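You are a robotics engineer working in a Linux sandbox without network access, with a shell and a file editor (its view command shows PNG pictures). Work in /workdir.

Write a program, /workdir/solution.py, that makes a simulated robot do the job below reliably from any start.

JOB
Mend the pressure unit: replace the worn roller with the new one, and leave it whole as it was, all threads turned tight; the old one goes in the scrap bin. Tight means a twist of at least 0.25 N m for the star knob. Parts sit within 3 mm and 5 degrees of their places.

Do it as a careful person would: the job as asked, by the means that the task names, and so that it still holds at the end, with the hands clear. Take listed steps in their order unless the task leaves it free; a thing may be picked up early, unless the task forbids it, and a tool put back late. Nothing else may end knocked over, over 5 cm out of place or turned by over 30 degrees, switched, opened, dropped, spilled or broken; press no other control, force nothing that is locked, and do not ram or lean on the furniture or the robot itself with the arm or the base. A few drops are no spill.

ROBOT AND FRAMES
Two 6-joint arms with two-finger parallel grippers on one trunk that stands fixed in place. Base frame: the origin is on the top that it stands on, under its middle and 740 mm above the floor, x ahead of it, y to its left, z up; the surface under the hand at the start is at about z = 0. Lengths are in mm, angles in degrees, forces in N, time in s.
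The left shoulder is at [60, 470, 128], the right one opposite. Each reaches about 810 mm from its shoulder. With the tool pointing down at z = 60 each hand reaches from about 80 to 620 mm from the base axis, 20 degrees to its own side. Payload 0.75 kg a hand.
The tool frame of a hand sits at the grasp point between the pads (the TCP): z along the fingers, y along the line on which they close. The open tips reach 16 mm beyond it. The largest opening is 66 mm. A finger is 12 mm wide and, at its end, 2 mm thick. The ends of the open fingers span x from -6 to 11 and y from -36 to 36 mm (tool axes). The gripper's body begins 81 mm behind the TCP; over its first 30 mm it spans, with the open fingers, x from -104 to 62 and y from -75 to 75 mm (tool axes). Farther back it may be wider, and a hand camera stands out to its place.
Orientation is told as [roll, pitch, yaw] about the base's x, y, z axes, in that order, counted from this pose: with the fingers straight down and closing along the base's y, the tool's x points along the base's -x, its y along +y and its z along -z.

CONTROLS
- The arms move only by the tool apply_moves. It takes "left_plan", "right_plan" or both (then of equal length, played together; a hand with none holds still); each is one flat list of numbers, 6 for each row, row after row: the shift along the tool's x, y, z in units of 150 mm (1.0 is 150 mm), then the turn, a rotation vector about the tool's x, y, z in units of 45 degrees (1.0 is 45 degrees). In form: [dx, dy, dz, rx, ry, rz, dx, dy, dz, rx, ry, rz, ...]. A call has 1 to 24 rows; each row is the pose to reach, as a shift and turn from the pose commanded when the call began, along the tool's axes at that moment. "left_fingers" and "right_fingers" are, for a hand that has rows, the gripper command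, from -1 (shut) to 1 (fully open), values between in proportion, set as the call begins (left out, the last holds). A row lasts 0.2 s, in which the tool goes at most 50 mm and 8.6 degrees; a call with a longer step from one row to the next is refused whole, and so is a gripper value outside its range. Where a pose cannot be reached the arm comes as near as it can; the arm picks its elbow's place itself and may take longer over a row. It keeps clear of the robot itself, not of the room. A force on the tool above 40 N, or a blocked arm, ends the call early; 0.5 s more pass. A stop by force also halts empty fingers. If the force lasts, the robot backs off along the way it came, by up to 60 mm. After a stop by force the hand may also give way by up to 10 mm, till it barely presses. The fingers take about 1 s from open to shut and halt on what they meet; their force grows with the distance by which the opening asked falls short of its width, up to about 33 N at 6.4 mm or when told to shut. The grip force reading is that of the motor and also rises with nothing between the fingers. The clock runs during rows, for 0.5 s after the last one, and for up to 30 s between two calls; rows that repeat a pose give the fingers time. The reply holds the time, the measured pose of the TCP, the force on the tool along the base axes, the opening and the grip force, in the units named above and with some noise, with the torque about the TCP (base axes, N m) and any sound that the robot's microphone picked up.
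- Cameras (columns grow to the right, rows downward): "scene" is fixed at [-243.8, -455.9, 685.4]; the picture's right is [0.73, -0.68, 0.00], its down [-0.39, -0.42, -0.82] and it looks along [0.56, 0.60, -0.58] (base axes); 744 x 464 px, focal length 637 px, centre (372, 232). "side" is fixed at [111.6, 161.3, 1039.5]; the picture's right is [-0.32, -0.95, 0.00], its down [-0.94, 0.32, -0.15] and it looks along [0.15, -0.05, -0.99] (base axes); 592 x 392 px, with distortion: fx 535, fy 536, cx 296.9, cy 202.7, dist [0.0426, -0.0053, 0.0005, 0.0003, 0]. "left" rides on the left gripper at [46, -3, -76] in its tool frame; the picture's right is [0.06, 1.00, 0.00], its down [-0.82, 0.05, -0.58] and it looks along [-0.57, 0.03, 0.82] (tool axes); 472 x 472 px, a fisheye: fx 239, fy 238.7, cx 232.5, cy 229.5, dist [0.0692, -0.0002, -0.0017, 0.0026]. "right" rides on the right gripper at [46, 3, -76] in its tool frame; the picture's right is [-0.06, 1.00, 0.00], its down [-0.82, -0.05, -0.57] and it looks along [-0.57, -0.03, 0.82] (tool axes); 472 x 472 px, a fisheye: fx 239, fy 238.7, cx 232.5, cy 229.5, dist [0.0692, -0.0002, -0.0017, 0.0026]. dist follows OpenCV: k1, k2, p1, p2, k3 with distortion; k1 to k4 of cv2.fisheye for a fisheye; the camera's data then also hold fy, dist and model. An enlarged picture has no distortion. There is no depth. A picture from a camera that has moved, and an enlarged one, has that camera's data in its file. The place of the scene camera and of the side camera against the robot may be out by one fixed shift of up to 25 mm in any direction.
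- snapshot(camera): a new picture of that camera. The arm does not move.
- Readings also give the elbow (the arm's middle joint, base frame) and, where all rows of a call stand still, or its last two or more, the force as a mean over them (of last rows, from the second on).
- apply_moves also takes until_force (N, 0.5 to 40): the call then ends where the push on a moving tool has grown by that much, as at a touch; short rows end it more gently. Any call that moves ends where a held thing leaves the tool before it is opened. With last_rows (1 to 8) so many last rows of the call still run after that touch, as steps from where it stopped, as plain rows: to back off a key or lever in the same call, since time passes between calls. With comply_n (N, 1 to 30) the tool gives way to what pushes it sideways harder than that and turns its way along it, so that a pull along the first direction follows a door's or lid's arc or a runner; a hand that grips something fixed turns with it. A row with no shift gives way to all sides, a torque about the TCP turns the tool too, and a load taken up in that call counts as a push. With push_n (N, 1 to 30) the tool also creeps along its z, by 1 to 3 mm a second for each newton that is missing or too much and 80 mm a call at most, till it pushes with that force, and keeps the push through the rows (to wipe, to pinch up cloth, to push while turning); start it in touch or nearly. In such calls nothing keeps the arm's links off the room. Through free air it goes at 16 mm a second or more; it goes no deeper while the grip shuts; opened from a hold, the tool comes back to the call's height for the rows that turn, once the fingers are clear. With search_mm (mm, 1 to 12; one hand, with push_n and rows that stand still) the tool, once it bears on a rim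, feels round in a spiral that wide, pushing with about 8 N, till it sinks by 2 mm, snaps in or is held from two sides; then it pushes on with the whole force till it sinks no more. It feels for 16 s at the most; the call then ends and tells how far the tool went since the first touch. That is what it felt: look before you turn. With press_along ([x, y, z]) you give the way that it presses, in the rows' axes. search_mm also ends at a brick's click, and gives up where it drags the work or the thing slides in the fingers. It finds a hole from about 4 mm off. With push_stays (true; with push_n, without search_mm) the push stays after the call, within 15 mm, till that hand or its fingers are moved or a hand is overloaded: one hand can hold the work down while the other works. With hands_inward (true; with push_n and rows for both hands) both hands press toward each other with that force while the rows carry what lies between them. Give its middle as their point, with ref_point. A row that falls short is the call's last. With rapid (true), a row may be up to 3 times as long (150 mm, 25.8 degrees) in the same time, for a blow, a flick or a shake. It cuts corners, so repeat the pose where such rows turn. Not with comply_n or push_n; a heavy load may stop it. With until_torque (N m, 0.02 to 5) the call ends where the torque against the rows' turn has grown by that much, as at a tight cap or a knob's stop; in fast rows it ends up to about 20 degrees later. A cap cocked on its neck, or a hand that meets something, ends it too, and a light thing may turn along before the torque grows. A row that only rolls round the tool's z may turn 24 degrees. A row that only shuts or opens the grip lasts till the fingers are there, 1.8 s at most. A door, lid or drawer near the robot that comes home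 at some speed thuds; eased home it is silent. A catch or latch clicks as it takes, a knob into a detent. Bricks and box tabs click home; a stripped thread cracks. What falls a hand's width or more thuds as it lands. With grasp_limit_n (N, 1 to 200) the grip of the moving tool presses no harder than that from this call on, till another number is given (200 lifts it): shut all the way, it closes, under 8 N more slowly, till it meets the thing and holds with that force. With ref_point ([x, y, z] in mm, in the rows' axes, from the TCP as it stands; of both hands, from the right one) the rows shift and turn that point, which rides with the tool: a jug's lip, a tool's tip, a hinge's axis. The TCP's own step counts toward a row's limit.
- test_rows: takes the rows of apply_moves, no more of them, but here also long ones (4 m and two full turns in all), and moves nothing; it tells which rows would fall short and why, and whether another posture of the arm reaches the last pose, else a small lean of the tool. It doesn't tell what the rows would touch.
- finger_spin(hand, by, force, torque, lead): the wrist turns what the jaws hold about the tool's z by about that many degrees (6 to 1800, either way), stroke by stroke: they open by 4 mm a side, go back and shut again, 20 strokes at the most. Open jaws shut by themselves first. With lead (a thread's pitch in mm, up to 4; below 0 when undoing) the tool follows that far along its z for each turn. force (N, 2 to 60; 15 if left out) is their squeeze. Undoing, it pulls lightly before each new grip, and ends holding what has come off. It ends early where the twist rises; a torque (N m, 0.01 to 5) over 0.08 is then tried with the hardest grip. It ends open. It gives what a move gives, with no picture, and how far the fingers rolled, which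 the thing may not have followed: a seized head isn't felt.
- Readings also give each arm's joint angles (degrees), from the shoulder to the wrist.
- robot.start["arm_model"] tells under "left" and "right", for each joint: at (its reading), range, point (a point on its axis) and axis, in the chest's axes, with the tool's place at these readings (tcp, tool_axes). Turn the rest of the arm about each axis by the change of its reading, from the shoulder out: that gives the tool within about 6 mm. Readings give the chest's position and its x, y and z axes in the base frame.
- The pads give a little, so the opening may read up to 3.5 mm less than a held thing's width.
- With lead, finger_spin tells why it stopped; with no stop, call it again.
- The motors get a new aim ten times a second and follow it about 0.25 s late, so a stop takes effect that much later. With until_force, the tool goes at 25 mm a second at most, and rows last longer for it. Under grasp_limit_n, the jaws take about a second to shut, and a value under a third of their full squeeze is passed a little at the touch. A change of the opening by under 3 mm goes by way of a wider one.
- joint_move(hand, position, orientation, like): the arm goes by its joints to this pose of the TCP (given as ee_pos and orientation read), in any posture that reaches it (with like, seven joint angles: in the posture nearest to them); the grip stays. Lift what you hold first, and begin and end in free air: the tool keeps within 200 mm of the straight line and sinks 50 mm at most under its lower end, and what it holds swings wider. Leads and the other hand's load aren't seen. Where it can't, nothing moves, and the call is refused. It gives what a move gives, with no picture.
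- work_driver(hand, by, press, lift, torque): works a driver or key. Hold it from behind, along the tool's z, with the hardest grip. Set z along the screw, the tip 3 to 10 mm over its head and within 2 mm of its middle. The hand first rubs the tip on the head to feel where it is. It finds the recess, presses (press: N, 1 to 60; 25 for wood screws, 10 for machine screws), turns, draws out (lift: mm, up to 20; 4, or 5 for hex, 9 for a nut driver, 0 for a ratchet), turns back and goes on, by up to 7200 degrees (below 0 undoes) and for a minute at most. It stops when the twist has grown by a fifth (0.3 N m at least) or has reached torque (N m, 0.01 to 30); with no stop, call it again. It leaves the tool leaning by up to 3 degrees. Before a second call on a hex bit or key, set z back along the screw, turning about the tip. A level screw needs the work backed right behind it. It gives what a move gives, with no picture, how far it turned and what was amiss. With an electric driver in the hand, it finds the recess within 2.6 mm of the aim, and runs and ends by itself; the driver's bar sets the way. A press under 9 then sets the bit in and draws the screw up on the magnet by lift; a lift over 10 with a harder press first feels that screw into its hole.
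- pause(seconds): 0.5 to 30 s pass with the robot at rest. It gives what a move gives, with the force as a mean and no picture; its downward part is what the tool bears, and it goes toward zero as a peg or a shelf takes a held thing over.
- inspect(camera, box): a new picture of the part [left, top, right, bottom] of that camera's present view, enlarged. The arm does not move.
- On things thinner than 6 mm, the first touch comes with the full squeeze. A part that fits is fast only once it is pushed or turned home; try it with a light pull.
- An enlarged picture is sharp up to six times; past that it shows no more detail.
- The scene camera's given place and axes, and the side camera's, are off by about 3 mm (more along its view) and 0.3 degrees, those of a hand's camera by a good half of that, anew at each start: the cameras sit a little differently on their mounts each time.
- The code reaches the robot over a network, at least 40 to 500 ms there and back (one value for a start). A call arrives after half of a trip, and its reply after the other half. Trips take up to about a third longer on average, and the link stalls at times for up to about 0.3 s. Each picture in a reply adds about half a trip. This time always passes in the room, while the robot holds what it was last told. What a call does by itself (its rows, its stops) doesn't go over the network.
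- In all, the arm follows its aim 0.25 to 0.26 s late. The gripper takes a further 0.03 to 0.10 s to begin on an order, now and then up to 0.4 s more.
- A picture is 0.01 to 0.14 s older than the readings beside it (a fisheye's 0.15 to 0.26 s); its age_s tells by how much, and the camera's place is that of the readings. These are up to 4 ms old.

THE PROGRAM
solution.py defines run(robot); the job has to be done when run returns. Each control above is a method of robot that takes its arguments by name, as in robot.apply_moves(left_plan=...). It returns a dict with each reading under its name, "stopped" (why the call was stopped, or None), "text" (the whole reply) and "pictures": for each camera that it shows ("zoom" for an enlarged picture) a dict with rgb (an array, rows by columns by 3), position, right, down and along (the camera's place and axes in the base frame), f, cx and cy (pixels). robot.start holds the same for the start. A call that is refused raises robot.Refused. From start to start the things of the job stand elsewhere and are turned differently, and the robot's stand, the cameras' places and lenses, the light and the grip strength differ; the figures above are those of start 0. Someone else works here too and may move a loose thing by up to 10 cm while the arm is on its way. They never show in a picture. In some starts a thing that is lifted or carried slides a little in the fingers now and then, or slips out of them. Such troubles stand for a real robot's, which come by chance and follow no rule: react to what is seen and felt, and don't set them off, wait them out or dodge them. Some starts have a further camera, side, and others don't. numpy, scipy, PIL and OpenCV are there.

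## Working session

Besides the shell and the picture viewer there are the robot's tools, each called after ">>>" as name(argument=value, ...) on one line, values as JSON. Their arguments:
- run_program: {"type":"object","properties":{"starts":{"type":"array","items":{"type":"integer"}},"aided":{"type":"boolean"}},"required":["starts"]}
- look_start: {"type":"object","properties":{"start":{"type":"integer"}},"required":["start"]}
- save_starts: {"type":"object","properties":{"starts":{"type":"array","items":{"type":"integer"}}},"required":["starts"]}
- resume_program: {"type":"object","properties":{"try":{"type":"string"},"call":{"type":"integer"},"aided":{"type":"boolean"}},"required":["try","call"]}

Start 0 reads:
time_s: 0.0
left_ee_pos: [332.8, 254.1, 259.4]
left_orientation: [0.4, 0.5, 0.0]
left_contact_force: [0.8, 0.2, 0.7]
left_wrist_torque: [-0.04, -0.01, -0.03]
left_finger_gap: 66.0
left_grip_force: 0.0
left_joint angles: [38.3, -1.6, 0.0, 85.9, 0.0, 96.3, 38.3]
left_elbow: [99.4, 436.2, 427.7]
right_ee_pos: [346.0, -77.8, 257.9]
right_orientation: [-0.6, 0.4, 0.0]
right_contact_force: [-1.1, 0.3, 0.5]
right_wrist_torque: [0.0, 0.04, -0.01]
right_finger_gap: 66.3
right_grip_force: 0.1
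right_joint angles: [53.9, 31.3, 0.0, 38.4, 0.0, 111.1, 53.8]
right_elbow: [182.6, -305.8, 352.8]
chest position: [0.0, -0.1, 127.9]
chest axes: [[1.0, -0.0002, 0.0], [0.0002, 1.0, 0.0], [0.0, 0.0, 1.0]]
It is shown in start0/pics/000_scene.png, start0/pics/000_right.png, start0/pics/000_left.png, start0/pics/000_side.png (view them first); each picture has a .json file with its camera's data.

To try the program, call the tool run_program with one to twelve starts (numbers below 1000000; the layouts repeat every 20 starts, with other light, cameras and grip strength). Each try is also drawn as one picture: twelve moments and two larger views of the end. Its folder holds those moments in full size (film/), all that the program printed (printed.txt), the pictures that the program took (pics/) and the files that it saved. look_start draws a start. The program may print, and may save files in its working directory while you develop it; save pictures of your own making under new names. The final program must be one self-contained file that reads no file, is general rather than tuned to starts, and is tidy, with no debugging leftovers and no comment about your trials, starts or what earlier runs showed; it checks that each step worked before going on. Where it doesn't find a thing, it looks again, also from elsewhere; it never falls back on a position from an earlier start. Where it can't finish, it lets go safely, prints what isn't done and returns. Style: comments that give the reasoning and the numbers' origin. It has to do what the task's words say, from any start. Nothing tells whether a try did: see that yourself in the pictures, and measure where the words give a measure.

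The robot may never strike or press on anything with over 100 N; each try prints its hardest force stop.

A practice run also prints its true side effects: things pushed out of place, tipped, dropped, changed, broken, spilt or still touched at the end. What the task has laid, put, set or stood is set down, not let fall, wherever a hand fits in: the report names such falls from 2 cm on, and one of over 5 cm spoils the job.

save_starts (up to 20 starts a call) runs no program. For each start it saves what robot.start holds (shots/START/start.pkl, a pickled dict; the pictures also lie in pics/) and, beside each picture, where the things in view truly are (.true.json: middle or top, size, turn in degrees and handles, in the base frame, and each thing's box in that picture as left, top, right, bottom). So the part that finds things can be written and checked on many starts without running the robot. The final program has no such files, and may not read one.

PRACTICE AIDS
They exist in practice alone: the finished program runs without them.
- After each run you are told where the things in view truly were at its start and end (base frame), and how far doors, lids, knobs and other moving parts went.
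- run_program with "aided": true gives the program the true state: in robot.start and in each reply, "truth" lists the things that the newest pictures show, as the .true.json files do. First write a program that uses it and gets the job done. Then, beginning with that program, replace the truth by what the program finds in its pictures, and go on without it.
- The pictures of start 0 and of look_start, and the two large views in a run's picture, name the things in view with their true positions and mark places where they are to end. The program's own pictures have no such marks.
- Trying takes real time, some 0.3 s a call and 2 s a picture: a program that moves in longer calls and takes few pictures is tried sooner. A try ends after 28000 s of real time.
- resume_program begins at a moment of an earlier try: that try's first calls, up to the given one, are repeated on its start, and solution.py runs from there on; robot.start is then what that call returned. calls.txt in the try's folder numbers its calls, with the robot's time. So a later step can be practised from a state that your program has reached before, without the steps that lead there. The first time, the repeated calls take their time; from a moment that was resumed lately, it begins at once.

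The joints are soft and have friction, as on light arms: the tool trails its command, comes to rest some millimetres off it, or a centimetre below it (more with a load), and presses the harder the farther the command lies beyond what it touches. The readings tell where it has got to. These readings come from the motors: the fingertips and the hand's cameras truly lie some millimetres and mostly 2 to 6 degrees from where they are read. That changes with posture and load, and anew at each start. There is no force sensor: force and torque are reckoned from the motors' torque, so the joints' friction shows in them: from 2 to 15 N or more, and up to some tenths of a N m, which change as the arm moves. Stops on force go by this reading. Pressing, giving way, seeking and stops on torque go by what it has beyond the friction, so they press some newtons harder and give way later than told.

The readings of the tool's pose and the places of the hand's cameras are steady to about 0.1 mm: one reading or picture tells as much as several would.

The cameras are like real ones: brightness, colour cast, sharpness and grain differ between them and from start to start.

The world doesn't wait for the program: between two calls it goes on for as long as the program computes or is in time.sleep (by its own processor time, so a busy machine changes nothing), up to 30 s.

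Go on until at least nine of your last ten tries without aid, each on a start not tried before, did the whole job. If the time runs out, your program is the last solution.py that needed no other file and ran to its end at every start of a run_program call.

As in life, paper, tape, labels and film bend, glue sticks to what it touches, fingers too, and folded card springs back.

```bash
cd /workdir; ls -laR . | head -50; cat start0/pics/*.json; nproc; python3 -c "import cv2, numpy, scipy; print(cv2.__version__, numpy.__version__, scipy.__version__)"
```

```text
.:
total 16
drwxr-xr-x  4 agent agent 4096 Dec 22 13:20 .
drwxr-xr-x 22 root  root  4096 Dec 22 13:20 ..
drwxr-xr-x  2 agent agent 4096 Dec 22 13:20 pics
drwxr-xr-x  3 agent agent 4096 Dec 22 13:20 start0

./pics:
total 8
drwxr-xr-x 2 agent agent 4096 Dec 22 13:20 .
drwxr-xr-x 4 agent agent 4096 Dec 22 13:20 ..

./start0:
total 12
drwxr-xr-x 3 agent agent 4096 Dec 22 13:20 .
drwxr-xr-x 4 agent agent 4096 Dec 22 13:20 ..
drwxr-xr-x 2 agent agent 4096 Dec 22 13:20 pics

./start0/pics:
total 1360
drwxr-xr-x 2 agent agent   4096 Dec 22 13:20 .
drwxr-xr-x 3 agent agent   4096 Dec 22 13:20 ..
-rw-r--r-- 1 agent agent    270 Jan  1  1970 000_left.json
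-rw-r--r-- 1 agent agent 285755 Jan  1  1970 000_left.png
-rw-r--r-- 1 agent agent    272 Jan  1  1970 000_right.json
-rw-r--r-- 1 agent agent 263052 Jan  1  1970 000_right.png
-rw-r--r-- 1 agent agent    197 Jan  1  1970 000_scene.json
-rw-r--r-- 1 agent agent 496512 Jan  1  1970 000_scene.png
-rw-r--r-- 1 agent agent    273 Jan  1  1970 000_side.json
-rw-r--r-- 1 agent agent 313920 Jan  1  1970 000_side.png
{"position": [286.7, 250.1, 334.2], "right": [-0.0603, 0.9981, 0.0083], "down": [0.822, 0.0449, 0.5677], "along": [0.5664, 0.041, -0.8232], "f": 239.0, "cx": 232.5, "cy": 229.5, "fy": 238.7, "dist": [0.0692, -0.0002, -0.0017, 0.0026], "model": "fisheye", "age_s": 0.208}{"position": [299.5, -73.9, 334.8], "right": [0.0583, 0.9983, -0.011], "down": [0.8211, -0.0417, 0.5693], "along": [0.5678, -0.0423, -0.8221], "f": 239.0, "cx": 232.5, "cy": 229.5, "fy": 238.7, "dist": [0.0692, -0.0002, -0.0017, 0.0026], "model": "fisheye", "age_s": 0.19}{"position": [-243.8, -455.9, 685.4], "right": [0.7312, -0.6821, 0.0], "down": [-0.3935, -0.4218, -0.8169], "along": [0.5572, 0.5973, -0.5768], "f": 637.4, "cx": 372.0, "cy": 232.0, "age_s": 0.087}{"position": [111.6, 161.3, 1039.5], "right": [-0.319, -0.9478, 0.0], "down": [-0.9365, 0.3152, -0.1535], "along": [0.1455, -0.049, -0.9882], "f": 535.0, "cx": 296.9, "cy": 202.7, "fy": 536.0, "dist": [0.0426, -0.0053, 0.0005, 0.0003, 0], "model": "radial", "age_s": 0.102}2
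4.12.0 2.3.5 1.16.1
```

View /workdir/start0/pics/000_scene.png

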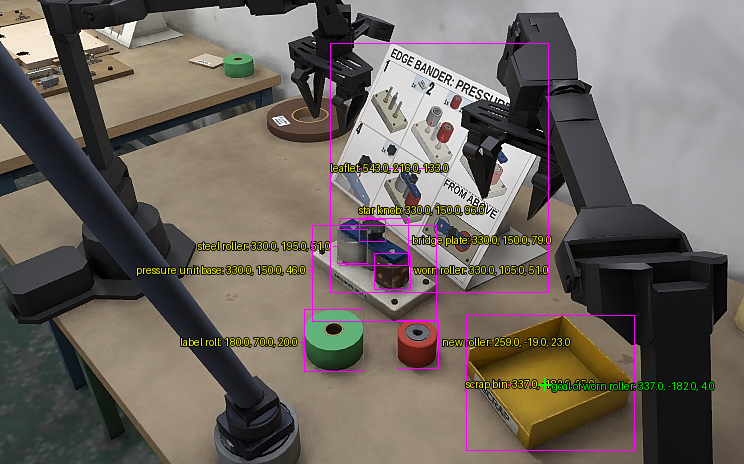

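View /workdir/start0/pics/000_right.png

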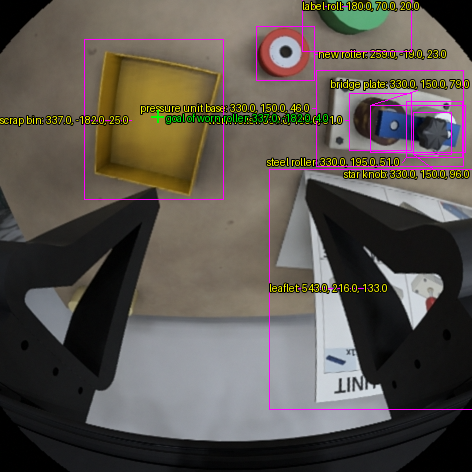

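View /workdir/start0/pics/000_left.png

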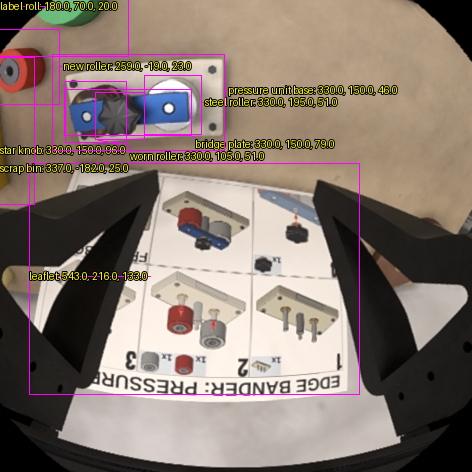

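View /workdir/start0/pics/000_side.png

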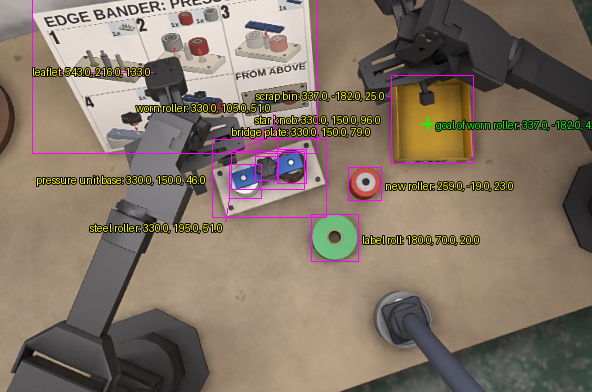

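>>> save_starts(starts=[0,1,2,3,4,5,6,7,8,9,10,11,12,13,14,15,16,17,18,19])

```text
shots/0: start.pkl, pics/000_scene.true.json, pics/000_right.true.json, pics/000_left.true.json, pics/000_side.true.json
shots/1: start.pkl, pics/000_scene.true.json, pics/000_right.true.json, pics/000_left.true.json, pics/000_side.true.json
shots/2: start.pkl, pics/000_scene.true.json, pics/000_right.true.json, pics/000_left.true.json, pics/000_side.true.json
shots/3: start.pkl, pics/000_scene.true.json, pics/000_right.true.json, pics/000_left.true.json, pics/000_side.true.json
shots/4: start.pkl, pics/000_scene.true.json, pics/000_right.true.json, pics/000_left.true.json, pics/000_side.true.json
shots/5: start.pkl, pics/000_scene.true.json, pics/000_right.true.json, pics/000_left.true.json, pics/000_side.true.json
shots/6: start.pkl, pics/000_scene.true.json, pics/000_right.true.json, pics/000_left.true.json, pics/000_side.true.json
shots/7: start.pkl, pics/000_scene.true.json, pics/000_right.true.json, pics/000_left.true.json, pics/000_side.true.json
shots/8: start.pkl, pics/000_scene.true.json, pics/000_right.true.json, pics/000_left.true.json, pics/000_side.true.json
shots/9: start.pkl, pics/000_scene.true.json, pics/000_right.true.json, pics/000_left.true.json, pics/000_side.true.json
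shots/10: start.pkl, pics/000_scene.true.json, pics/000_right.true.json, pics/000_left.true.json, pics/000_side.true.json
shots/11: start.pkl, pics/000_scene.true.json, pics/000_right.true.json, pics/000_left.true.json, pics/000_side.true.json
shots/12: start.pkl, pics/000_scene.true.json, pics/000_right.true.json, pics/000_left.true.json, pics/000_side.true.json
shots/13: start.pkl, pics/000_scene.true.json, pics/000_right.true.json, pics/000_left.true.json, pics/000_side.true.json
shots/14: start.pkl, pics/000_scene.true.json, pics/000_right.true.json, pics/000_left.true.json, pics/000_side.true.json
shots/15: start.pkl, pics/000_scene.true.json, pics/000_right.true.json, pics/000_left.true.json, pics/000_side.true.json
shots/16: start.pkl, pics/000_scene.true.json, pics/000_right.true.json, pics/000_left.true.json, pics/000_side.true.json
shots/17: start.pkl, pics/000_scene.true.json, pics/000_right.true.json, pics/000_left.true.json, pics/000_side.true.json
shots/18: start.pkl, pics/000_scene.true.json, pics/000_right.true.json, pics/000_left.true.json, pics/000_side.true.json
shots/19: start.pkl, pics/000_scene.true.json, pics/000_right.true.json, pics/000_left.true.json, pics/000_side.true.json
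```

```bash
cd /workdir; ls shots/0 shots/0/pics; cat shots/0/pics/000_scene.true.json; echo; python3 -c "
import pickle
s=pickle.load(open('shots/0/start.pkl','rb'))
for k,v in s.items():
    if k=='pictures':
        for c,p in v.items(): print(c,{a:(b if a!='rgb' else b.shape) for a,b in p.items()})
    else: print(k,':',v)
"
```

```text
shots/0:
pics
start.pkl

shots/0/pics:
000_left.json
000_left.png
000_left.true.json
000_right.json
000_right.png
000_right.true.json
000_scene.json
000_scene.png
000_scene.true.json
000_side.json
000_side.png
000_side.true.json
{"time_s": 0.0, "things": [{"name": "steel roller", "centre": [330.0, 195.0, 51.0], "size": [56.0, 56.0, 45.0], "yaw": -90.0, "tilt": 0, "foot_top_z": [28.0, 73.0], "box": [337, 229, 367, 263]}, {"name": "new roller", "centre": [259.0, -19.0, 23.0], "size": [56.0, 56.0, 45.0], "yaw": -175.0, "tilt": 0, "foot_top_z": [0.0, 45.0], "box": [397, 320, 438, 368]}, {"name": "bridge plate", "centre": [330.0, 150.0, 79.0], "size": [128.0, 30.0, 10.0], "yaw": -90.0, "tilt": 0, "foot_top_z": [74.0, 84.0], "box": [339, 218, 408, 265]}, {"name": "star knob", "centre": [330.0, 150.0, 96.0], "size": [42.0, 36.0, 25.0], "yaw": -90.0, "tilt": 0, "foot_top_z": [84.0, 109.0], "box": [359, 219, 385, 241]}, {"name": "worn roller", "centre": [330.0, 105.0, 51.0], "size": [56.0, 56.0, 45.0], "yaw": -90.0, "tilt": 0, "foot_top_z": [28.0, 73.0], "box": [374, 253, 410, 289]}, {"name": "scrap bin", "top": [337.0, -182.0, 4.0], "size": [130.0, 150.0], "yaw": -108.0}, {"name": "pressure unit base", "centre": [330.0, 150.0, 46.0], "size": [200.0, 96.0, 92.0], "yaw": -90.0, "tilt": 0, "foot_top_z": [0.0, 92.0], "box": [312, 225, 436, 321]}, {"name": "leaflet", "centre": [543.0, 216.0, 133.0], "size": [420.0, 193.0, 265.0], "yaw": -99.0, "tilt":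 0, "foot_top_z": [0.0, 265.0], "box": [330, 43, 548, 292]}, {"name": "scrap bin", "centre": [337.0, -182.0, 25.0], "size": [140.0, 160.0, 50.0], "yaw": -108.0, "tilt": 0, "foot_top_z": [0.0, 50.0], "box": [466, 315, 634, 450]}, {"name": "label roll", "centre": [180.0, 70.0, 20.0], "size": [84.0, 84.0, 40.0], "yaw": -90.0, "tilt": 0, "foot_top_z": [0.0, 40.0], "box": [304, 309, 363, 371]}]}
stopped : None
text : time_s: 0.0
left_ee_pos: [332.8, 254.1, 259.4]
left_orientation: [0.4, 0.5, 0.0]
left_contact_force: [0.8, 0.2, 0.7]
left_wrist_torque: [-0.04, -0.01, -0.03]
left_finger_gap: 66.0
left_grip_force: 0.0
left_joint angles: [38.3, -1.6, 0.0, 85.9, 0.0, 96.3, 38.3]
left_elbow: [99.4, 436.2, 427.7]
right_ee_pos: [346.0, -77.8, 257.9]
right_orientation: [-0.6, 0.4, 0.0]
right_contact_force: [-1.1, 0.3, 0.5]
right_wrist_torque: [0.0, 0.04, -0.01]
right_finger_gap: 66.3
right_grip_force: 0.1
right_joint angles: [53.9, 31.3, 0.0, 38.4, 0.0, 111.1, 53.8]
right_elbow: [182.6, -305.8, 352.8]
chest position: [0.0, -0.1, 127.9]
chest axes: [[1.0, -0.0002, 0.0], [0.0002, 1.0, 0.0], [0.0, 0.0, 1.0]]
time_s : 0.0
left_ee_pos : [332.8, 254.1, 259.4]
left_orientation : [0.4, 0.5, 0.0]
left_contact_force : [0.8, 0.2, 0.7]
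left_wrist_torque : [-0.04, -0.01, -0.03]
left_finger_gap : 66.0
left_grip_force : 0.0
left_joint angles : [38.3, -1.6, 0.0, 85.9, 0.0, 96.3, 38.3]
left_elbow : [99.4, 436.2, 427.7]
right_ee_pos : [346.0, -77.8, 257.9]
right_orientation : [-0.6, 0.4, 0.0]
right_contact_force : [-1.1, 0.3, 0.5]
right_wrist_torque : [0.0, 0.04, -0.01]
right_finger_gap : 66.3
right_grip_force : 0.1
right_joint angles : [53.9, 31.3, 0.0, 38.4, 0.0, 111.1, 53.8]
right_elbow : [182.6, -305.8, 352.8]
chest position : [0.0, -0.1, 127.9]
chest axes : [[1.0, -0.0002, 0.0], [0.0002, 1.0, 0.0], [0.0, 0.0, 1.0]]
scene {'position': array([-243.8, -455.9,  685.4]), 'right': array([ 0.7312, -0.6821,  0.    ]), 'down': array([-0.3935, -0.4218, -0.8169]), 'along': array([ 0.5572,  0.5973, -0.5768]), 'f': 637.4, 'cx': 372.0, 'cy': 232.0, 'age_s': 0.087, 'rgb': (464, 744, 3)}
right {'position': array([299.5, -73.9, 334.8]), 'right': array([ 0.0583,  0.9983, -0.011 ]), 'down': array([ 0.8211, -0.0417,  0.5693]), 'along': array([ 0.5678, -0.0423, -0.8221]), 'f': 239.0, 'cx': 232.5, 'cy': 229.5, 'fy': 238.7, 'dist': array([ 0.0692, -0.0002, -0.0017,  0.0026]), 'model': 'fisheye', 'age_s': 0.19, 'rgb': (472, 472, 3)}
left {'position': array([286.7, 250.1, 334.2]), 'right': array([-0.0603,  0.9981,  0.0083]), 'down': array([0.822 , 0.0449, 0.5677]), 'along': array([ 0.5664,  0.041 , -0.8232]), 'f': 239.0, 'cx': 232.5, 'cy': 229.5, 'fy': 238.7, 'dist': array([ 0.0692, -0.0002, -0.0017,  0.0026]), 'model': 'fisheye', 'age_s': 0.208, 'rgb': (472, 472, 3)}
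side {'position': array([ 111.6,  161.3, 1039.5]), 'right': array([-0.319 , -0.9478,  0.    ]), 'down': array([-0.9365,  0.3152, -0.1535]), 'along': array([ 0.1455, -0.049 , -0.9882]), 'f': 535.0, 'cx': 296.9, 'cy': 202.7, 'fy': 536.0, 'dist': array([ 0.0426, -0.0053,  0.0005,  0.0003,  0.    ]), 'model': 'radial', 'age_s': 0.102, 'rgb': (392, 592, 3)}
arm_model : {'left': {'at': [38.35, -1.55, 0.0, 85.92, 0.0, 96.31, 38.29], 'range': [[-175.0, 175.0], [-104.0, 70.0], [0.0, 0.0], [2.0, 178.0], [-175.0, 175.0], [-105.0, 126.0], [-175.0, 175.0]], 'point': [[60.0, 470.0, -48.0], [60.0, 470.0, 0.0], [60.0, 470.0, 0.0], [100.3, 438.1, 301.5], [256.4, 314.6, 321.2], [334.5, 252.9, 331.0], [333.5, 253.7, 226.3]], 'axis': [[0.0, 0.0, -1.0], [0.6204, 0.7843, 0.0], [0.0, 0.0, 0.0], [0.6204, 0.7843, 0.0], [-0.7805, 0.6174, -0.0982], [0.6204, 0.7843, 0.0001], [0.0092, -0.0074, 0.9999]], 'slides': [False, False, False, False, False, False, False], 'tcp': [332.7, 254.4, 131.3], 'tool_axes': [[-1.0, 0.0002, 0.0084], [0.0002, 1.0, 0.0074], [-0.0084, 0.0074, -0.9999]]}, 'right': {'at': [53.91, 31.3, 0.0, 38.38, 0.0, 111.08, 53.83], 'range': [[-175.0, 175.0], [-104.0, 70.0], [0.0, 0.0], [2.0, 178.0], [-175.0, 175.0], [-105.0, 126.0], [-175.0, 175.0]], 'point': [[60.0, -470.0, -48.0], [60.0, -470.0, 0.0], [60.0, -470.0, 0.0], [181.8, -302.9, 225.4], [292.3, -151.4, 294.9], [347.5, -75.6, 329.6], [346.7, -76.7, 224.9]], 'axis': [[0.0, 0.0, 1.0], [-0.8081, 0.5891, 0.0], [0.0, 0.0, 0.0], [-0.8081, 0.5891, 0.0], [0.5524, 0.7578, 0.3473], [-0.8081, 0.5891, 0.0], [-0.0078, -0.0107, -0.9999]], 'slides': [False, False, False, False, False, False, False], 'tcp': [346.0, -77.7, 129.9], 'tool_axes': [[-1.0, -0.0006, 0.0071], [-0.0007, 0.9999, -0.0107], [-0.0071, -0.0107, -0.9999]]}}
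```

```bash
cd /workdir; python3 -c "
import pickle, json, glob
for i in range(20):
    s=pickle.load(open(f'shots/{i}/start.pkl','rb'))
    print('---',i,list(s['pictures']), s['left_ee_pos'], s['right_ee_pos'], s['left_orientation'], s['right_orientation'], s['pictures']['scene']['position'], s['pictures'].get('side',{}).get('position'))
    th={}
    for f in glob.glob(f'shots/{i}/pics/*.true.json'):
        d=json.load(open(f))
        for t in (d if isinstance(d,list) else d['things']):
            th[t['name']]=t
    for n,t in sorted(th.items()):
        print('   ',{k:v for k,v in t.items() if k!='box'})
" | cut -c1-260 | head -120
```

```text
--- 0 ['scene', 'right', 'left', 'side'] [332.8, 254.1, 259.4] [346.0, -77.8, 257.9] [0.4, 0.5, 0.0] [-0.6, 0.4, 0.0] [-243.8 -455.9  685.4] [ 111.6  161.3 1039.5]
    {'name': 'bridge plate', 'centre': [330.0, 150.0, 79.0], 'size': [128.0, 30.0, 10.0], 'yaw': -90.0, 'tilt': 0, 'foot_top_z': [74.0, 84.0]}
    {'name': 'label roll', 'centre': [180.0, 70.0, 20.0], 'size': [84.0, 84.0, 40.0], 'yaw': -90.0, 'tilt': 0, 'foot_top_z': [0.0, 40.0]}
    {'name': 'leaflet', 'centre': [543.0, 216.0, 133.0], 'size': [420.0, 193.0, 265.0], 'yaw': -99.0, 'tilt': 0, 'foot_top_z': [0.0, 265.0]}
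    {'name': 'new roller', 'centre': [259.0, -19.0, 23.0], 'size': [56.0, 56.0, 45.0], 'yaw': -175.0, 'tilt': 0, 'foot_top_z': [0.0, 45.0]}
    {'name': 'pressure unit base', 'centre': [330.0, 150.0, 46.0], 'size': [200.0, 96.0, 92.0], 'yaw': -90.0, 'tilt': 0, 'foot_top_z': [0.0, 92.0]}
    {'name': 'scrap bin', 'centre': [337.0, -182.0, 25.0], 'size': [140.0, 160.0, 50.0], 'yaw': -108.0, 'tilt': 0, 'foot_top_z': [0.0, 50.0]}
    {'name': 'star knob', 'centre': [330.0, 150.0, 96.0], 'size': [42.0, 36.0, 25.0], 'yaw': -90.0, 'tilt': 0, 'foot_top_z': [84.0, 109.0]}
    {'name': 'steel roller', 'centre': [330.0, 195.0, 51.0], 'size': [56.0, 56.0, 45.0], 'yaw': -90.0, 'tilt': 0, 'foot_top_z': [28.0, 73.0]}
    {'name': 'worn roller', 'centre': [330.0, 105.0, 51.0], 'size': [56.0, 56.0, 45.0], 'yaw': -90.0, 'tilt': 0, 'foot_top_z': [28.0, 73.0]}
--- 1 ['scene', 'right', 'left', 'side'] [328.1, 134.4, 258.6] [326.6, -137.5, 258.8] [0.5, 0.4, -0.1] [-0.5, 0.4, 0.0] [-347.5  537.4  637.1] [ -10.9   94.4 1019.1]
    {'name': 'bridge plate', 'centre': [280.0, 100.0, 79.0], 'size': [128.0, 30.0, 10.0], 'yaw': -90.0, 'tilt': 0, 'foot_top_z': [74.0, 84.0]}
    {'name': 'label roll', 'centre': [130.0, 20.0, 20.0], 'size': [84.0, 84.0, 40.0], 'yaw': -90.0, 'tilt': 0, 'foot_top_z': [0.0, 40.0]}
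    {'name': 'leaflet', 'centre': [494.0, 206.0, 133.0], 'size': [420.0, 193.0, 265.0], 'yaw': -74.0, 'tilt': 0, 'foot_top_z': [0.0, 265.0]}
    {'name': 'new roller', 'centre': [147.0, -86.0, 23.0], 'size': [56.0, 56.0, 45.0], 'yaw': 19.0, 'tilt': 0, 'foot_top_z': [0.0, 45.0]}
    {'name': 'pressure unit base', 'centre': [280.0, 100.0, 46.0], 'size': [200.0, 96.0, 92.0], 'yaw': -90.0, 'tilt': 0, 'foot_top_z': [0.0, 92.0]}
    {'name': 'scrap bin', 'centre': [311.0, -146.0, 25.0], 'size': [140.0, 160.0, 50.0], 'yaw': -71.0, 'tilt': 0, 'foot_top_z': [0.0, 50.0]}
    {'name': 'star knob', 'centre': [280.0, 100.0, 96.0], 'size': [42.0, 36.0, 25.0], 'yaw': -90.0, 'tilt': 0, 'foot_top_z': [84.0, 109.0]}
    {'name': 'steel roller', 'centre': [280.0, 145.0, 51.0], 'size': [56.0, 56.0, 45.0], 'yaw': -90.0, 'tilt': 0, 'foot_top_z': [28.0, 73.0]}
    {'name': 'worn roller', 'centre': [280.0, 55.0, 51.0], 'size': [56.0, 56.0, 45.0], 'yaw': -90.0, 'tilt': 0, 'foot_top_z': [28.0, 73.0]}
--- 2 ['scene', 'right', 'left', 'side'] [273.5, 98.5, 287.7] [296.4, -195.1, 295.0] [0.6, 0.3, -0.1] [-0.3, 0.3, 0.1] [-276.6 -490.4  688.6] [ 488.4 -296.4 1333.7]
    {'name': 'bridge plate', 'centre': [330.0, 50.0, 79.0], 'size': [128.0, 30.0, 10.0], 'yaw': -90.0, 'tilt': 0, 'foot_top_z': [74.0, 84.0]}
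    {'name': 'label roll', 'centre': [180.0, -30.0, 20.0], 'size': [84.0, 84.0, 40.0], 'yaw': -90.0, 'tilt': 0, 'foot_top_z': [0.0, 40.0]}
    {'name': 'leaflet', 'centre': [514.0, 165.0, 133.0], 'size': [420.0, 193.0, 265.0], 'yaw': -90.0, 'tilt': 0, 'foot_top_z': [0.0, 265.0]}
    {'name': 'new roller', 'centre': [281.0, -114.0, 23.0], 'size': [56.0, 56.0, 45.0], 'yaw': -132.0, 'tilt': 0, 'foot_top_z': [0.0, 45.0]}
    {'name': 'pressure unit base', 'centre': [330.0, 50.0, 46.0], 'size': [200.0, 96.0, 92.0], 'yaw': -90.0, 'tilt': 0, 'foot_top_z': [0.0, 92.0]}
    {'name': 'scrap bin', 'centre': [328.0, -267.0, 25.0], 'size': [140.0, 160.0, 50.0], 'yaw': -91.0, 'tilt': 0, 'foot_top_z': [0.0, 50.0]}
    {'name': 'star knob', 'centre': [330.0, 50.0, 96.0], 'size': [42.0, 36.0, 25.0], 'yaw': -90.0, 'tilt': 0, 'foot_top_z': [84.0, 109.0]}
    {'name': 'steel roller', 'centre': [330.0, 95.0, 51.0], 'size': [56.0, 56.0, 45.0], 'yaw': -90.0, 'tilt': 0, 'foot_top_z': [28.0, 73.0]}
    {'name': 'worn roller', 'centre': [330.0, 5.0, 51.0], 'size': [56.0, 56.0, 45.0], 'yaw': -90.0, 'tilt': 0, 'foot_top_z': [28.0, 73.0]}
--- 3 ['scene', 'right', 'left', 'side'] [302.0, 185.4, 259.7] [274.9, -92.6, 287.0] [0.5, 0.4, -0.1] [-0.6, 0.4, 0.1] [ 336.9 -917.1  855.2] [-496.9 -680.4  646.6]
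    {'name': 'bridge plate', 'centre': [330.0, 150.0, 79.0], 'size': [128.0, 30.0, 10.0], 'yaw': -90.0, 'tilt': 0, 'foot_top_z': [74.0, 84.0]}
    {'name': 'label roll', 'centre': [180.0, 70.0, 20.0], 'size': [84.0, 84.0, 40.0], 'yaw': -90.0, 'tilt': 0, 'foot_top_z': [0.0, 40.0]}
    {'name': 'leaflet', 'centre': [618.0, 13.0, 133.0], 'size': [420.0, 193.0, 265.0], 'yaw': -93.0, 'tilt': 0, 'foot_top_z': [0.0, 265.0]}
    {'name': 'new roller', 'centre': [292.0, -31.0, 23.0], 'size': [56.0, 56.0, 45.0], 'yaw': 95.0, 'tilt': 0, 'foot_top_z': [0.0, 45.0]}
    {'name': 'pressure unit base', 'centre': [330.0, 150.0, 46.0], 'size': [200.0, 96.0, 92.0], 'yaw': -90.0, 'tilt': 0, 'foot_top_z': [0.0, 92.0]}
    {'name': 'scrap bin', 'centre': [394.0, -154.0, 25.0], 'size': [140.0, 160.0, 50.0], 'yaw': -91.0, 'tilt': 0, 'foot_top_z': [0.0, 50.0]}
    {'name': 'star knob', 'centre': [330.0, 150.0, 96.0], 'size': [42.0, 36.0, 25.0], 'yaw': -90.0, 'tilt': 0, 'foot_top_z': [84.0, 109.0]}
    {'name': 'steel roller', 'centre': [330.0, 195.0, 51.0], 'size': [56.0, 56.0, 45.0], 'yaw': -90.0, 'tilt': 0, 'foot_top_z': [28.0, 73.0]}
    {'name': 'worn roller', 'centre': [330.0, 105.0, 51.0], 'size': [56.0, 56.0, 45.0], 'yaw': -90.0, 'tilt': 0, 'foot_top_z': [28.0, 73.0]}
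--- 4 ['scene', 'right', 'left', 'side'] [288.9, 206.2, 312.3] [278.1, -82.7, 287.3] [0.5, 0.4, 0.2] [-0.6, 0.2, 0.0] [-240.9 -526.   585.3] [ 69.6  84.  992.6]
    {'name': 'bridge plate', 'centre': [330.0, 150.0, 79.0], 'size': [128.0, 30.0, 10.0], 'yaw': -90.0, 'tilt': 0, 'foot_top_z': [74.0, 84.0]}
    {'name': 'label roll', 'centre': [180.0, 70.0, 20.0], 'size': [84.0, 84.0, 40.0], 'yaw': -90.0, 'tilt': 0, 'foot_top_z': [0.0, 40.0]}
    {'name': 'leaflet', 'centre': [603.0, 83.0, 133.0], 'size': [420.0, 193.0, 265.0], 'yaw': -90.0, 'tilt': 0, 'foot_top_z': [0.0, 265.0]}
    {'name': 'new roller', 'centre': [436.0, -53.0, 23.0], 'size': [56.0, 56.0, 45.0], 'yaw': 129.0, 'tilt': 0, 'foot_top_z': [0.0, 45.0]}
    {'name': 'pressure unit base', 'centre': [330.0, 150.0, 46.0], 'size': [200.0, 96.0, 92.0], 'yaw': -90.0, 'tilt': 0, 'foot_top_z': [0.0, 92.0]}
    {'name': 'scrap bin', 'centre': [222.0, -140.0, 25.0], 'size': [140.0, 160.0, 50.0], 'yaw': -76.0, 'tilt': 0, 'foot_top_z': [0.0, 50.0]}
    {'name': 'star knob', 'centre': [330.0, 150.0, 96.0], 'size': [42.0, 36.0, 25.0], 'yaw': -90.0, 'tilt': 0, 'foot_top_z': [84.0, 109.0]}
    {'name': 'steel roller', 'centre': [330.0, 195.0, 51.0], 'size': [56.0, 56.0, 45.0], 'yaw': -90.0, 'tilt': 0, 'foot_top_z': [28.0, 73.0]}
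    {'name': 'worn roller', 'centre': [330.0, 105.0, 51.0], 'size': [56.0, 56.0, 45.0], 'yaw': -90.0, 'tilt': 0, 'foot_top_z': [28.0, 73.0]}
--- 5 ['scene', 'right', 'left', 'side'] [312.7, 166.6, 259.9] [338.4, -106.6, 258.4] [0.5, 0.4, -0.1] [-0.5, 0.4, 0.2] [-169.7 -346.2  886.4] [-199.2  216.7 1329.3]
    {'name': 'bridge plate', 'centre': [330.0, 150.0, 79.0], 'size': [128.0, 30.0, 10.0], 'yaw': -90.0, 'tilt': 0, 'foot_top_z': [74.0, 84.0]}
    {'name': 'label roll', 'centre': [180.0, 70.0, 20.0], 'size': [84.0, 84.0, 40.0], 'yaw': -90.0, 'tilt': 0, 'foot_top_z': [0.0, 40.0]}
    {'name': 'leaflet', 'centre': [512.0, 192.0, 133.0], 'size': [420.0, 193.0, 265.0], 'yaw': -93.0, 'tilt': 0, 'foot_top_z': [0.0, 265.0]}
    {'name': 'new roller', 'centre': [239.0, -22.0, 23.0], 'size': [56.0, 56.0, 45.0], 'yaw': -80.0, 'tilt': 0, 'foot_top_z': [0.0, 45.0]}
    {'name': 'pressure unit base', 'centre': [330.0, 150.0, 46.0], 'size': [200.0, 96.0, 92.0], 'yaw': -90.0, 'tilt': 0, 'foot_top_z': [0.0, 92.0]}
    {'name': 'scrap bin', 'centre': [326.0, -205.0, 25.0], 'size': [140.0, 160.0, 50.0], 'yaw': -58.0, 'tilt': 0, 'foot_top_z': [0.0, 50.0]}
    {'name': 'star knob', 'centre': [330.0, 150.0, 96.0], 'size': [42.0, 36.0, 25.0], 'yaw': -90.0, 'tilt': 0, 'foot_top_z': [84.0, 109.0]}
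    {'name': 'steel roller', 'centre': [330.0, 195.0, 51.0], 'size': [56.0, 56.0, 45.0], 'yaw': -90.0, 'tilt': 0, 'foot_top_z': [28.0, 73.0]}
    {'name': 'worn roller', 'centre': [330.0, 105.0, 51.0], 'size': [56.0, 56.0, 45.0], 'yaw': -90.0, 'tilt': 0, 'foot_top_z': [28.0, 73.0]}
--- 6 ['scene', 'right', 'left', 'side'] [316.7, 158.9, 258.9] [273.0, -98.8, 296.4] [0.5, 0.5, -0.1] [-0.6, 0.4, 0.2] [-514.3 -668.6  894.8] [ -51.1  264.2 1007.7]
    {'name': 'bridge plate', 'centre': [280.0, 100.0, 79.0], 'size': [128.0, 30.0, 10.0], 'yaw': -90.0, 'tilt': 0, 'foot_top_z': [74.0, 84.0]}
    {'name': 'label roll', 'centre': [130.0, 20.0, 20.0], 'size': [84.0, 84.0, 40.0], 'yaw': -90.0, 'tilt': 0, 'foot_top_z': [0.0, 40.0]}
    {'name': 'leaflet', 'centre': [584.0, 180.0, 133.0], 'size': [420.0, 193.0, 265.0], 'yaw': -96.0, 'tilt': 0, 'foot_top_z': [0.0, 265.0]}
    {'name': 'new roller', 'centre': [333.0, -56.0, 23.0], 'size': [56.0, 56.0, 45.0], 'yaw': 66.0, 'tilt': 0, 'foot_top_z': [0.0, 45.0]}
    {'name': 'pressure unit base', 'centre': [280.0, 100.0, 46.0], 'size': [200.0, 96.0, 92.0], 'yaw': -90.0, 'tilt': 0, 'foot_top_z': [0.0, 92.0]}
    {'name': 'scrap bin', 'centre': [164.0, -189.0, 25.0], 'size': [140.0, 160.0, 50.0], 'yaw': -96.0, 'tilt': 0, 'foot_top_z': [0.0, 50.0]}
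    {'name': 'star knob', 'centre': [280.0, 100.0, 96.0], 'size': [42.0, 36.0, 25.0], 'yaw': -90.0, 'tilt': 0, 'foot_top_z': [84.0, 109.0]}
    {'name': 'steel roller', 'centre': [280.0, 145.0, 51.0], 'size': [56.0, 56.0, 45.0], 'yaw': -90.0, 'tilt': 0, 'foot_top_z': [28.0, 73.0]}
    {'name': 'worn roller', 'centre': [280.0, 55.0, 51.0], 'size': [56.0, 56.0, 45.0], 'yaw': -90.0, 'tilt': 0, 'foot_top_z': [28.0, 73.0]}
--- 7 ['scene', 'right', 'left', 'side'] [347.8, 233.3, 259.4] [349.6, -62.4, 258.1] [0.5, 0.4, 0.0] [-0.6, 0.4, 0.0] [ 630.   655.5 1109.9] [107.6 -36.8 980.9]
    {'name': 'bridge plate', 'centre': [330.0, 150.0, 79.0], 'size': [128.0, 30.0, 10.0], 'yaw': -90.0, 'tilt': 0, 'foot_top_z': [74.0, 84.0]}
    {'name': 'label roll', 'centre': [180.0, 70.0, 20.0], 'size': [84.0, 84.0, 40.0], 'yaw': -90.0, 'tilt': 0, 'foot_top_z': [0.0, 40.0]}
    {'name': 'leaflet', 'centre': [623.0, 107.0, 133.0], 'size': [420.0, 193.0, 265.0], 'yaw': -98.0, 'tilt': 0, 'foot_top_z': [0.0, 265.0]}
    {'name': 'new roller', 'centre': [326.0, -28.0, 23.0], 'size': [56.0, 56.0, 45.0], 'yaw': 75.0, 'tilt': 0, 'foot_top_z': [0.0, 45.0]}
    {'name': 'pressure unit base', 'centre': [330.0, 150.0, 46.0], 'size': [200.0, 96.0, 92.0], 'yaw': -90.0, 'tilt': 0, 'foot_top_z': [0.0, 92.0]}
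    {'name': 'scrap bin', 'centre': [391.0, -169.0, 25.0], 'size': [140.0, 160.0, 50.0], 'yaw': -92.0, 'tilt': 0, 'foot_top_z': [0.0, 50.0]}
    {'name': 'star knob', 'centre': [330.0, 150.0, 96.0], 'size': [42.0, 36.0, 25.0], 'yaw': -90.0, 'tilt': 0, 'foot_top_z': [84.0, 109.0]}
    {'name': 'steel roller', 'centre': [330.0, 195.0, 51.0], 'size': [56.0, 56.0, 45.0], 'yaw': -90.0, 'tilt': 0, 'foot_top_z': [28.0, 73.0]}
    {'name': 'worn roller', 'centre': [330.0, 105.0, 51.0], 'size': [56.0, 56.0, 45.0], 'yaw': -90.0, 'tilt': 0, 'foot_top_z': [28.0, 73.0]}
--- 8 ['scene', 'right', 'left', 'side'] [318.4, 155.2, 292.9] [309.7, -171.8, 259.5] [0.5, 0.4, -0.1] [-0.5, 0.4, 0.1] [-223.6  416.7  611.2] [-58.3 -58.7 934.2]
    {'name': 'bridge plate', 'centre': [280.0, 100.0, 79.0], 'size': [128.0, 30.0, 10.0], 'yaw': -90.0, 'tilt': 0, 'foot_top_z': [74.0, 84.0]}
    {'name': 'glue slug', 'centre': [630.0, -380.0, 25.0], 'size': [59.0, 62.0, 50.0], 'yaw': -90.0, 'tilt': 0, 'foot_top_z': [0.0, 50.0]}
    {'name': 'label roll', 'centre': [130.0, 20.0, 20.0], 'size': [84.0, 84.0, 40.0], 'yaw': -90.0, 'tilt': 0, 'foot_top_z': [0.0, 40.0]}
    {'name': 'leaflet', 'centre': [556.0, 58.0, 133.0], 'size': [420.0, 193.0, 265.0], 'yaw': -81.0, 'tilt': 0, 'foot_top_z': [0.0, 265.0]}
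    {'name': 'new roller', 'centre': [332.0, -65.0, 23.0], 'size': [56.0, 56.0, 45.0], 'yaw': -98.0, 'tilt': 0, 'foot_top_z': [0.0, 45.0]}
    {'name': 'pressure unit base', 'centre': [280.0, 100.0, 46.0], 'size': [200.0, 96.0, 92.0], 'yaw': -90.0, 'tilt': 0, 'foot_top_z': [0.0, 92.0]}
    {'name': 'scrap bin', 'centre': [353.0, -259.0, 25.0], 'size': [140.0, 160.0, 50.0], 'yaw': -92.0, 'tilt': 0, 'foot_top_z': [0.0, 50.0]}
    {'name': 'star knob', 'centre': [280.0, 100.0, 96.0], 'size': [42.0, 36.0, 25.0], 'yaw': -90.0, 'tilt': 0, 'foot_top_z': [84.0, 109.0]}
    {'name': 'steel roller', 'centre': [280.0, 145.0, 51.0], 'size': [56.0, 56.0, 45.0], 'yaw': -90.0, 'tilt': 0, 'foot_top_z': [28.0, 73.0]}
    {'name': 'worn roller', 'centre': [280.0, 55.0, 51.0], 'size': [56.0, 56.0, 45.0], 'yaw': -90.0, 'tilt': 0, 'foot_top_z': [28.0, 73.0]}
--- 9 ['scene', 'right', 'left', 'side'] [306.9, 176.9, 259.6] [280.7, -75.3, 298.8] [0.5, 0.4, -0.2] [-0.7, 0.3, 0.0] [ 612.7 -721.7 1011.6] [  57.1 -140.3  942.6]
    {'name': 'bridge plate', 'centre': [330.0, 150.0, 79.0], 'size': [128.0, 30.0, 10.0], 'yaw': -90.0, 'tilt': 0, 'foot_top_z': [74.0, 84.0]}
    {'name': 'label roll', 'centre': [180.0, 70.0, 20.0], 'size': [84.0, 84.0, 40.0], 'yaw': -90.0, 'tilt': 0, 'foot_top_z': [0.0, 40.0]}
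    {'name': 'leaflet', 'centre': [547.0, 36.0, 133.0], 'size': [420.0, 193.0, 265.0], 'yaw': -90.0, 'tilt': 0, 'foot_top_z': [0.0, 265.0]}
    {'name': 'new roller', 'centre': [338.0, -33.0, 23.0], 'size': [56.0, 56.0, 45.0], 'yaw': 38.0, 'tilt': 0, 'foot_top_z': [0.0, 45.0]}
    {'name': 'pressure unit base', 'centre': [330.0, 150.0, 46.0], 'size': [200.0, 96.0, 92.0], 'yaw': -90.0, 'tilt': 0, 'foot_top_z': [0.0, 92.0]}
    {'name': 'scrap bin', 'centre': [321.0, -193.0, 25.0], 'size': [140.0, 160.0, 50.0], 'yaw': -100.0, 'tilt': 0, 'foot_top_z': [0.0, 50.0]}
    {'name': 'star knob', 'centre': [330.0, 150.0, 96.0], 'size': [42.0, 36.0, 25.0], 'yaw': -90.0, 'tilt': 0, 'foot_top_z': [84.0, 109.0]}
    {'name': 'steel roller', 'centre': [330.0, 195.0, 51.0], 'size': [56.0, 56.0, 45.0], 'yaw': -90.0, 'tilt': 0, 'foot_top_z': [28.0, 73.0]}
    {'name': 'worn roller', 'centre': [330.0, 105.0, 51.0], 'size': [56.0, 56.0, 45.0], 'yaw': -90.0, 'tilt': 0, 'foot_top_z': [28.0, 73.0]}
--- 10 ['scene', 'right', 'left', 'side'] [307.5, 176.1, 260.1] [281.2, -72.2, 285.2] [0.4, 0.4, -0.1] [-0.7, 0.3, 0.0] [-352.8 -363.9  732.3] [  42.3  189.7 1048. ]
    {'name': 'bridge plate', 'centre': [330.0, 150.0, 79.0], 'size': [128.0, 30.0, 10.0], 'yaw': -90.0, 'tilt': 0, 'foot_top_z': [74.0, 84.0]}
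    {'name': 'label roll', 'centre': [180.0, 70.0, 20.0], 'size': [84.0, 84.0, 40.0], 'yaw': -90.0, 'tilt': 0, 'foot_top_z': [0.0, 40.0]}
    {'name': 'leaflet', 'centre': [551.0, 153.0, 133.0], 'size': [420.0, 193.0, 265.0], 'yaw': -102.0, 'tilt': 0, 'foot_top_z': [0.0, 265.0]}
    {'name': 'new roller', 'centre': [195.0, -24.0, 23.0], 'size': [56.0, 56.0, 45.0], 'yaw': -74.0, 'tilt': 0, 'foot_top_z': [0.0, 45.0]}
    {'name': 'pressure unit base', 'centre': [330.0, 150.0, 46.0], 'size': [200.0, 96.0, 92.0], 'yaw': -90.0, 'tilt': 0, 'foot_top_z': [0.0, 92.0]}
    {'name': 'scrap bin', 'centre': [437.0, -189.0, 25.0], 'size': [140.0, 160.0, 50.0], 'yaw': -104.0, 'tilt': 0, 'foot_top_z': [0.0, 50.0]}
    {'name': 'star knob', 'centre': [330.0, 150.0, 96.0], 'size': [42.0, 36.0, 25.0], 'yaw': -90.0, 'tilt': 0, 'foot_top_z': [84.0, 109.0]}
    {'name': 'steel roller', 'centre': [330.0, 195.0, 51.0], 'size': [56.0, 56.0, 45.0], 'yaw': -90.0, 'tilt': 0, 'foot_top_z': [28.0, 73.0]}
    {'name': 'worn roller', 'centre': [330.0, 105.0, 51.0], 'size': [56.0, 56.0, 45.0], 'yaw': -90.0, 'tilt': 0, 'foot_top_z': [28.0, 73.0]}
--- 11 ['scene', 'right', 'left', 'side'] [297.8, 191.1, 259.3] [347.0, -73.2, 258.8] [0.4, 0.5, -0.1] [-0.5, 0.4, 0.0] [-53.1 440.4 807.5] [ 464.8   73.7 1018.6]
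    {'name': 'bridge plate', 'centre': [330.0, 150.0, 79.0], 'size': [128.0, 30.0, 10.0], 'yaw': -90.0, 'tilt': 0, 'foot_top_z': [74.0, 84.0]}
    {'name': 'label roll', 'centre': [180.0, 70.0, 20.0], 'size': [84.0, 84.0, 40.0], 'yaw': -90.0, 'tilt': 0, 'foot_top_z': [0.0, 40.0]}
    {'name': 'leaflet', 'centre': [521.0, 139.0, 133.0], 'size': [420.0, 193.0, 265.0], 'yaw': -81.0, 'tilt': 0, 'foot_top_z': [0.0, 265.0]}
    {'name': 'new roller', 'centre': [331.0, -5.0, 23.0], 'size': [56.0, 56.0, 45.0], 'yaw': -144.0, 'tilt': 0, 'foot_top_z': [0.0, 45.0]}
    {'name': 'pressure unit base', 'centre': [330.0, 150.0, 46.0], 'size': [200.0, 96.0, 92.0], 'yaw': -90.0, 'tilt': 0, 'foot_top_z': [0.0, 92.0]}
    {'name': 'scrap bin', 'centre': [438.0, -196.0, 25.0], 'size': [140.0, 160.0, 50.0], 'yaw': -112.0, 'tilt': 0, 'foot_top_z': [0.0, 50.0]}
    {'name': 'star knob', 'centre': [330.0, 150.0, 96.0], 'size': [42.0, 36.0, 25.0], 'yaw': -90.0, 'tilt': 0, 'foot_top_z': [84.0, 109.0]}
    {'name': 'steel roller', 'centre': [330.0, 195.0, 51.0], 'size': [56.0, 56.0, 45.0], 'yaw': -90.0, 'tilt': 0, 'foot_top_z': [28.0, 73.0]}
```

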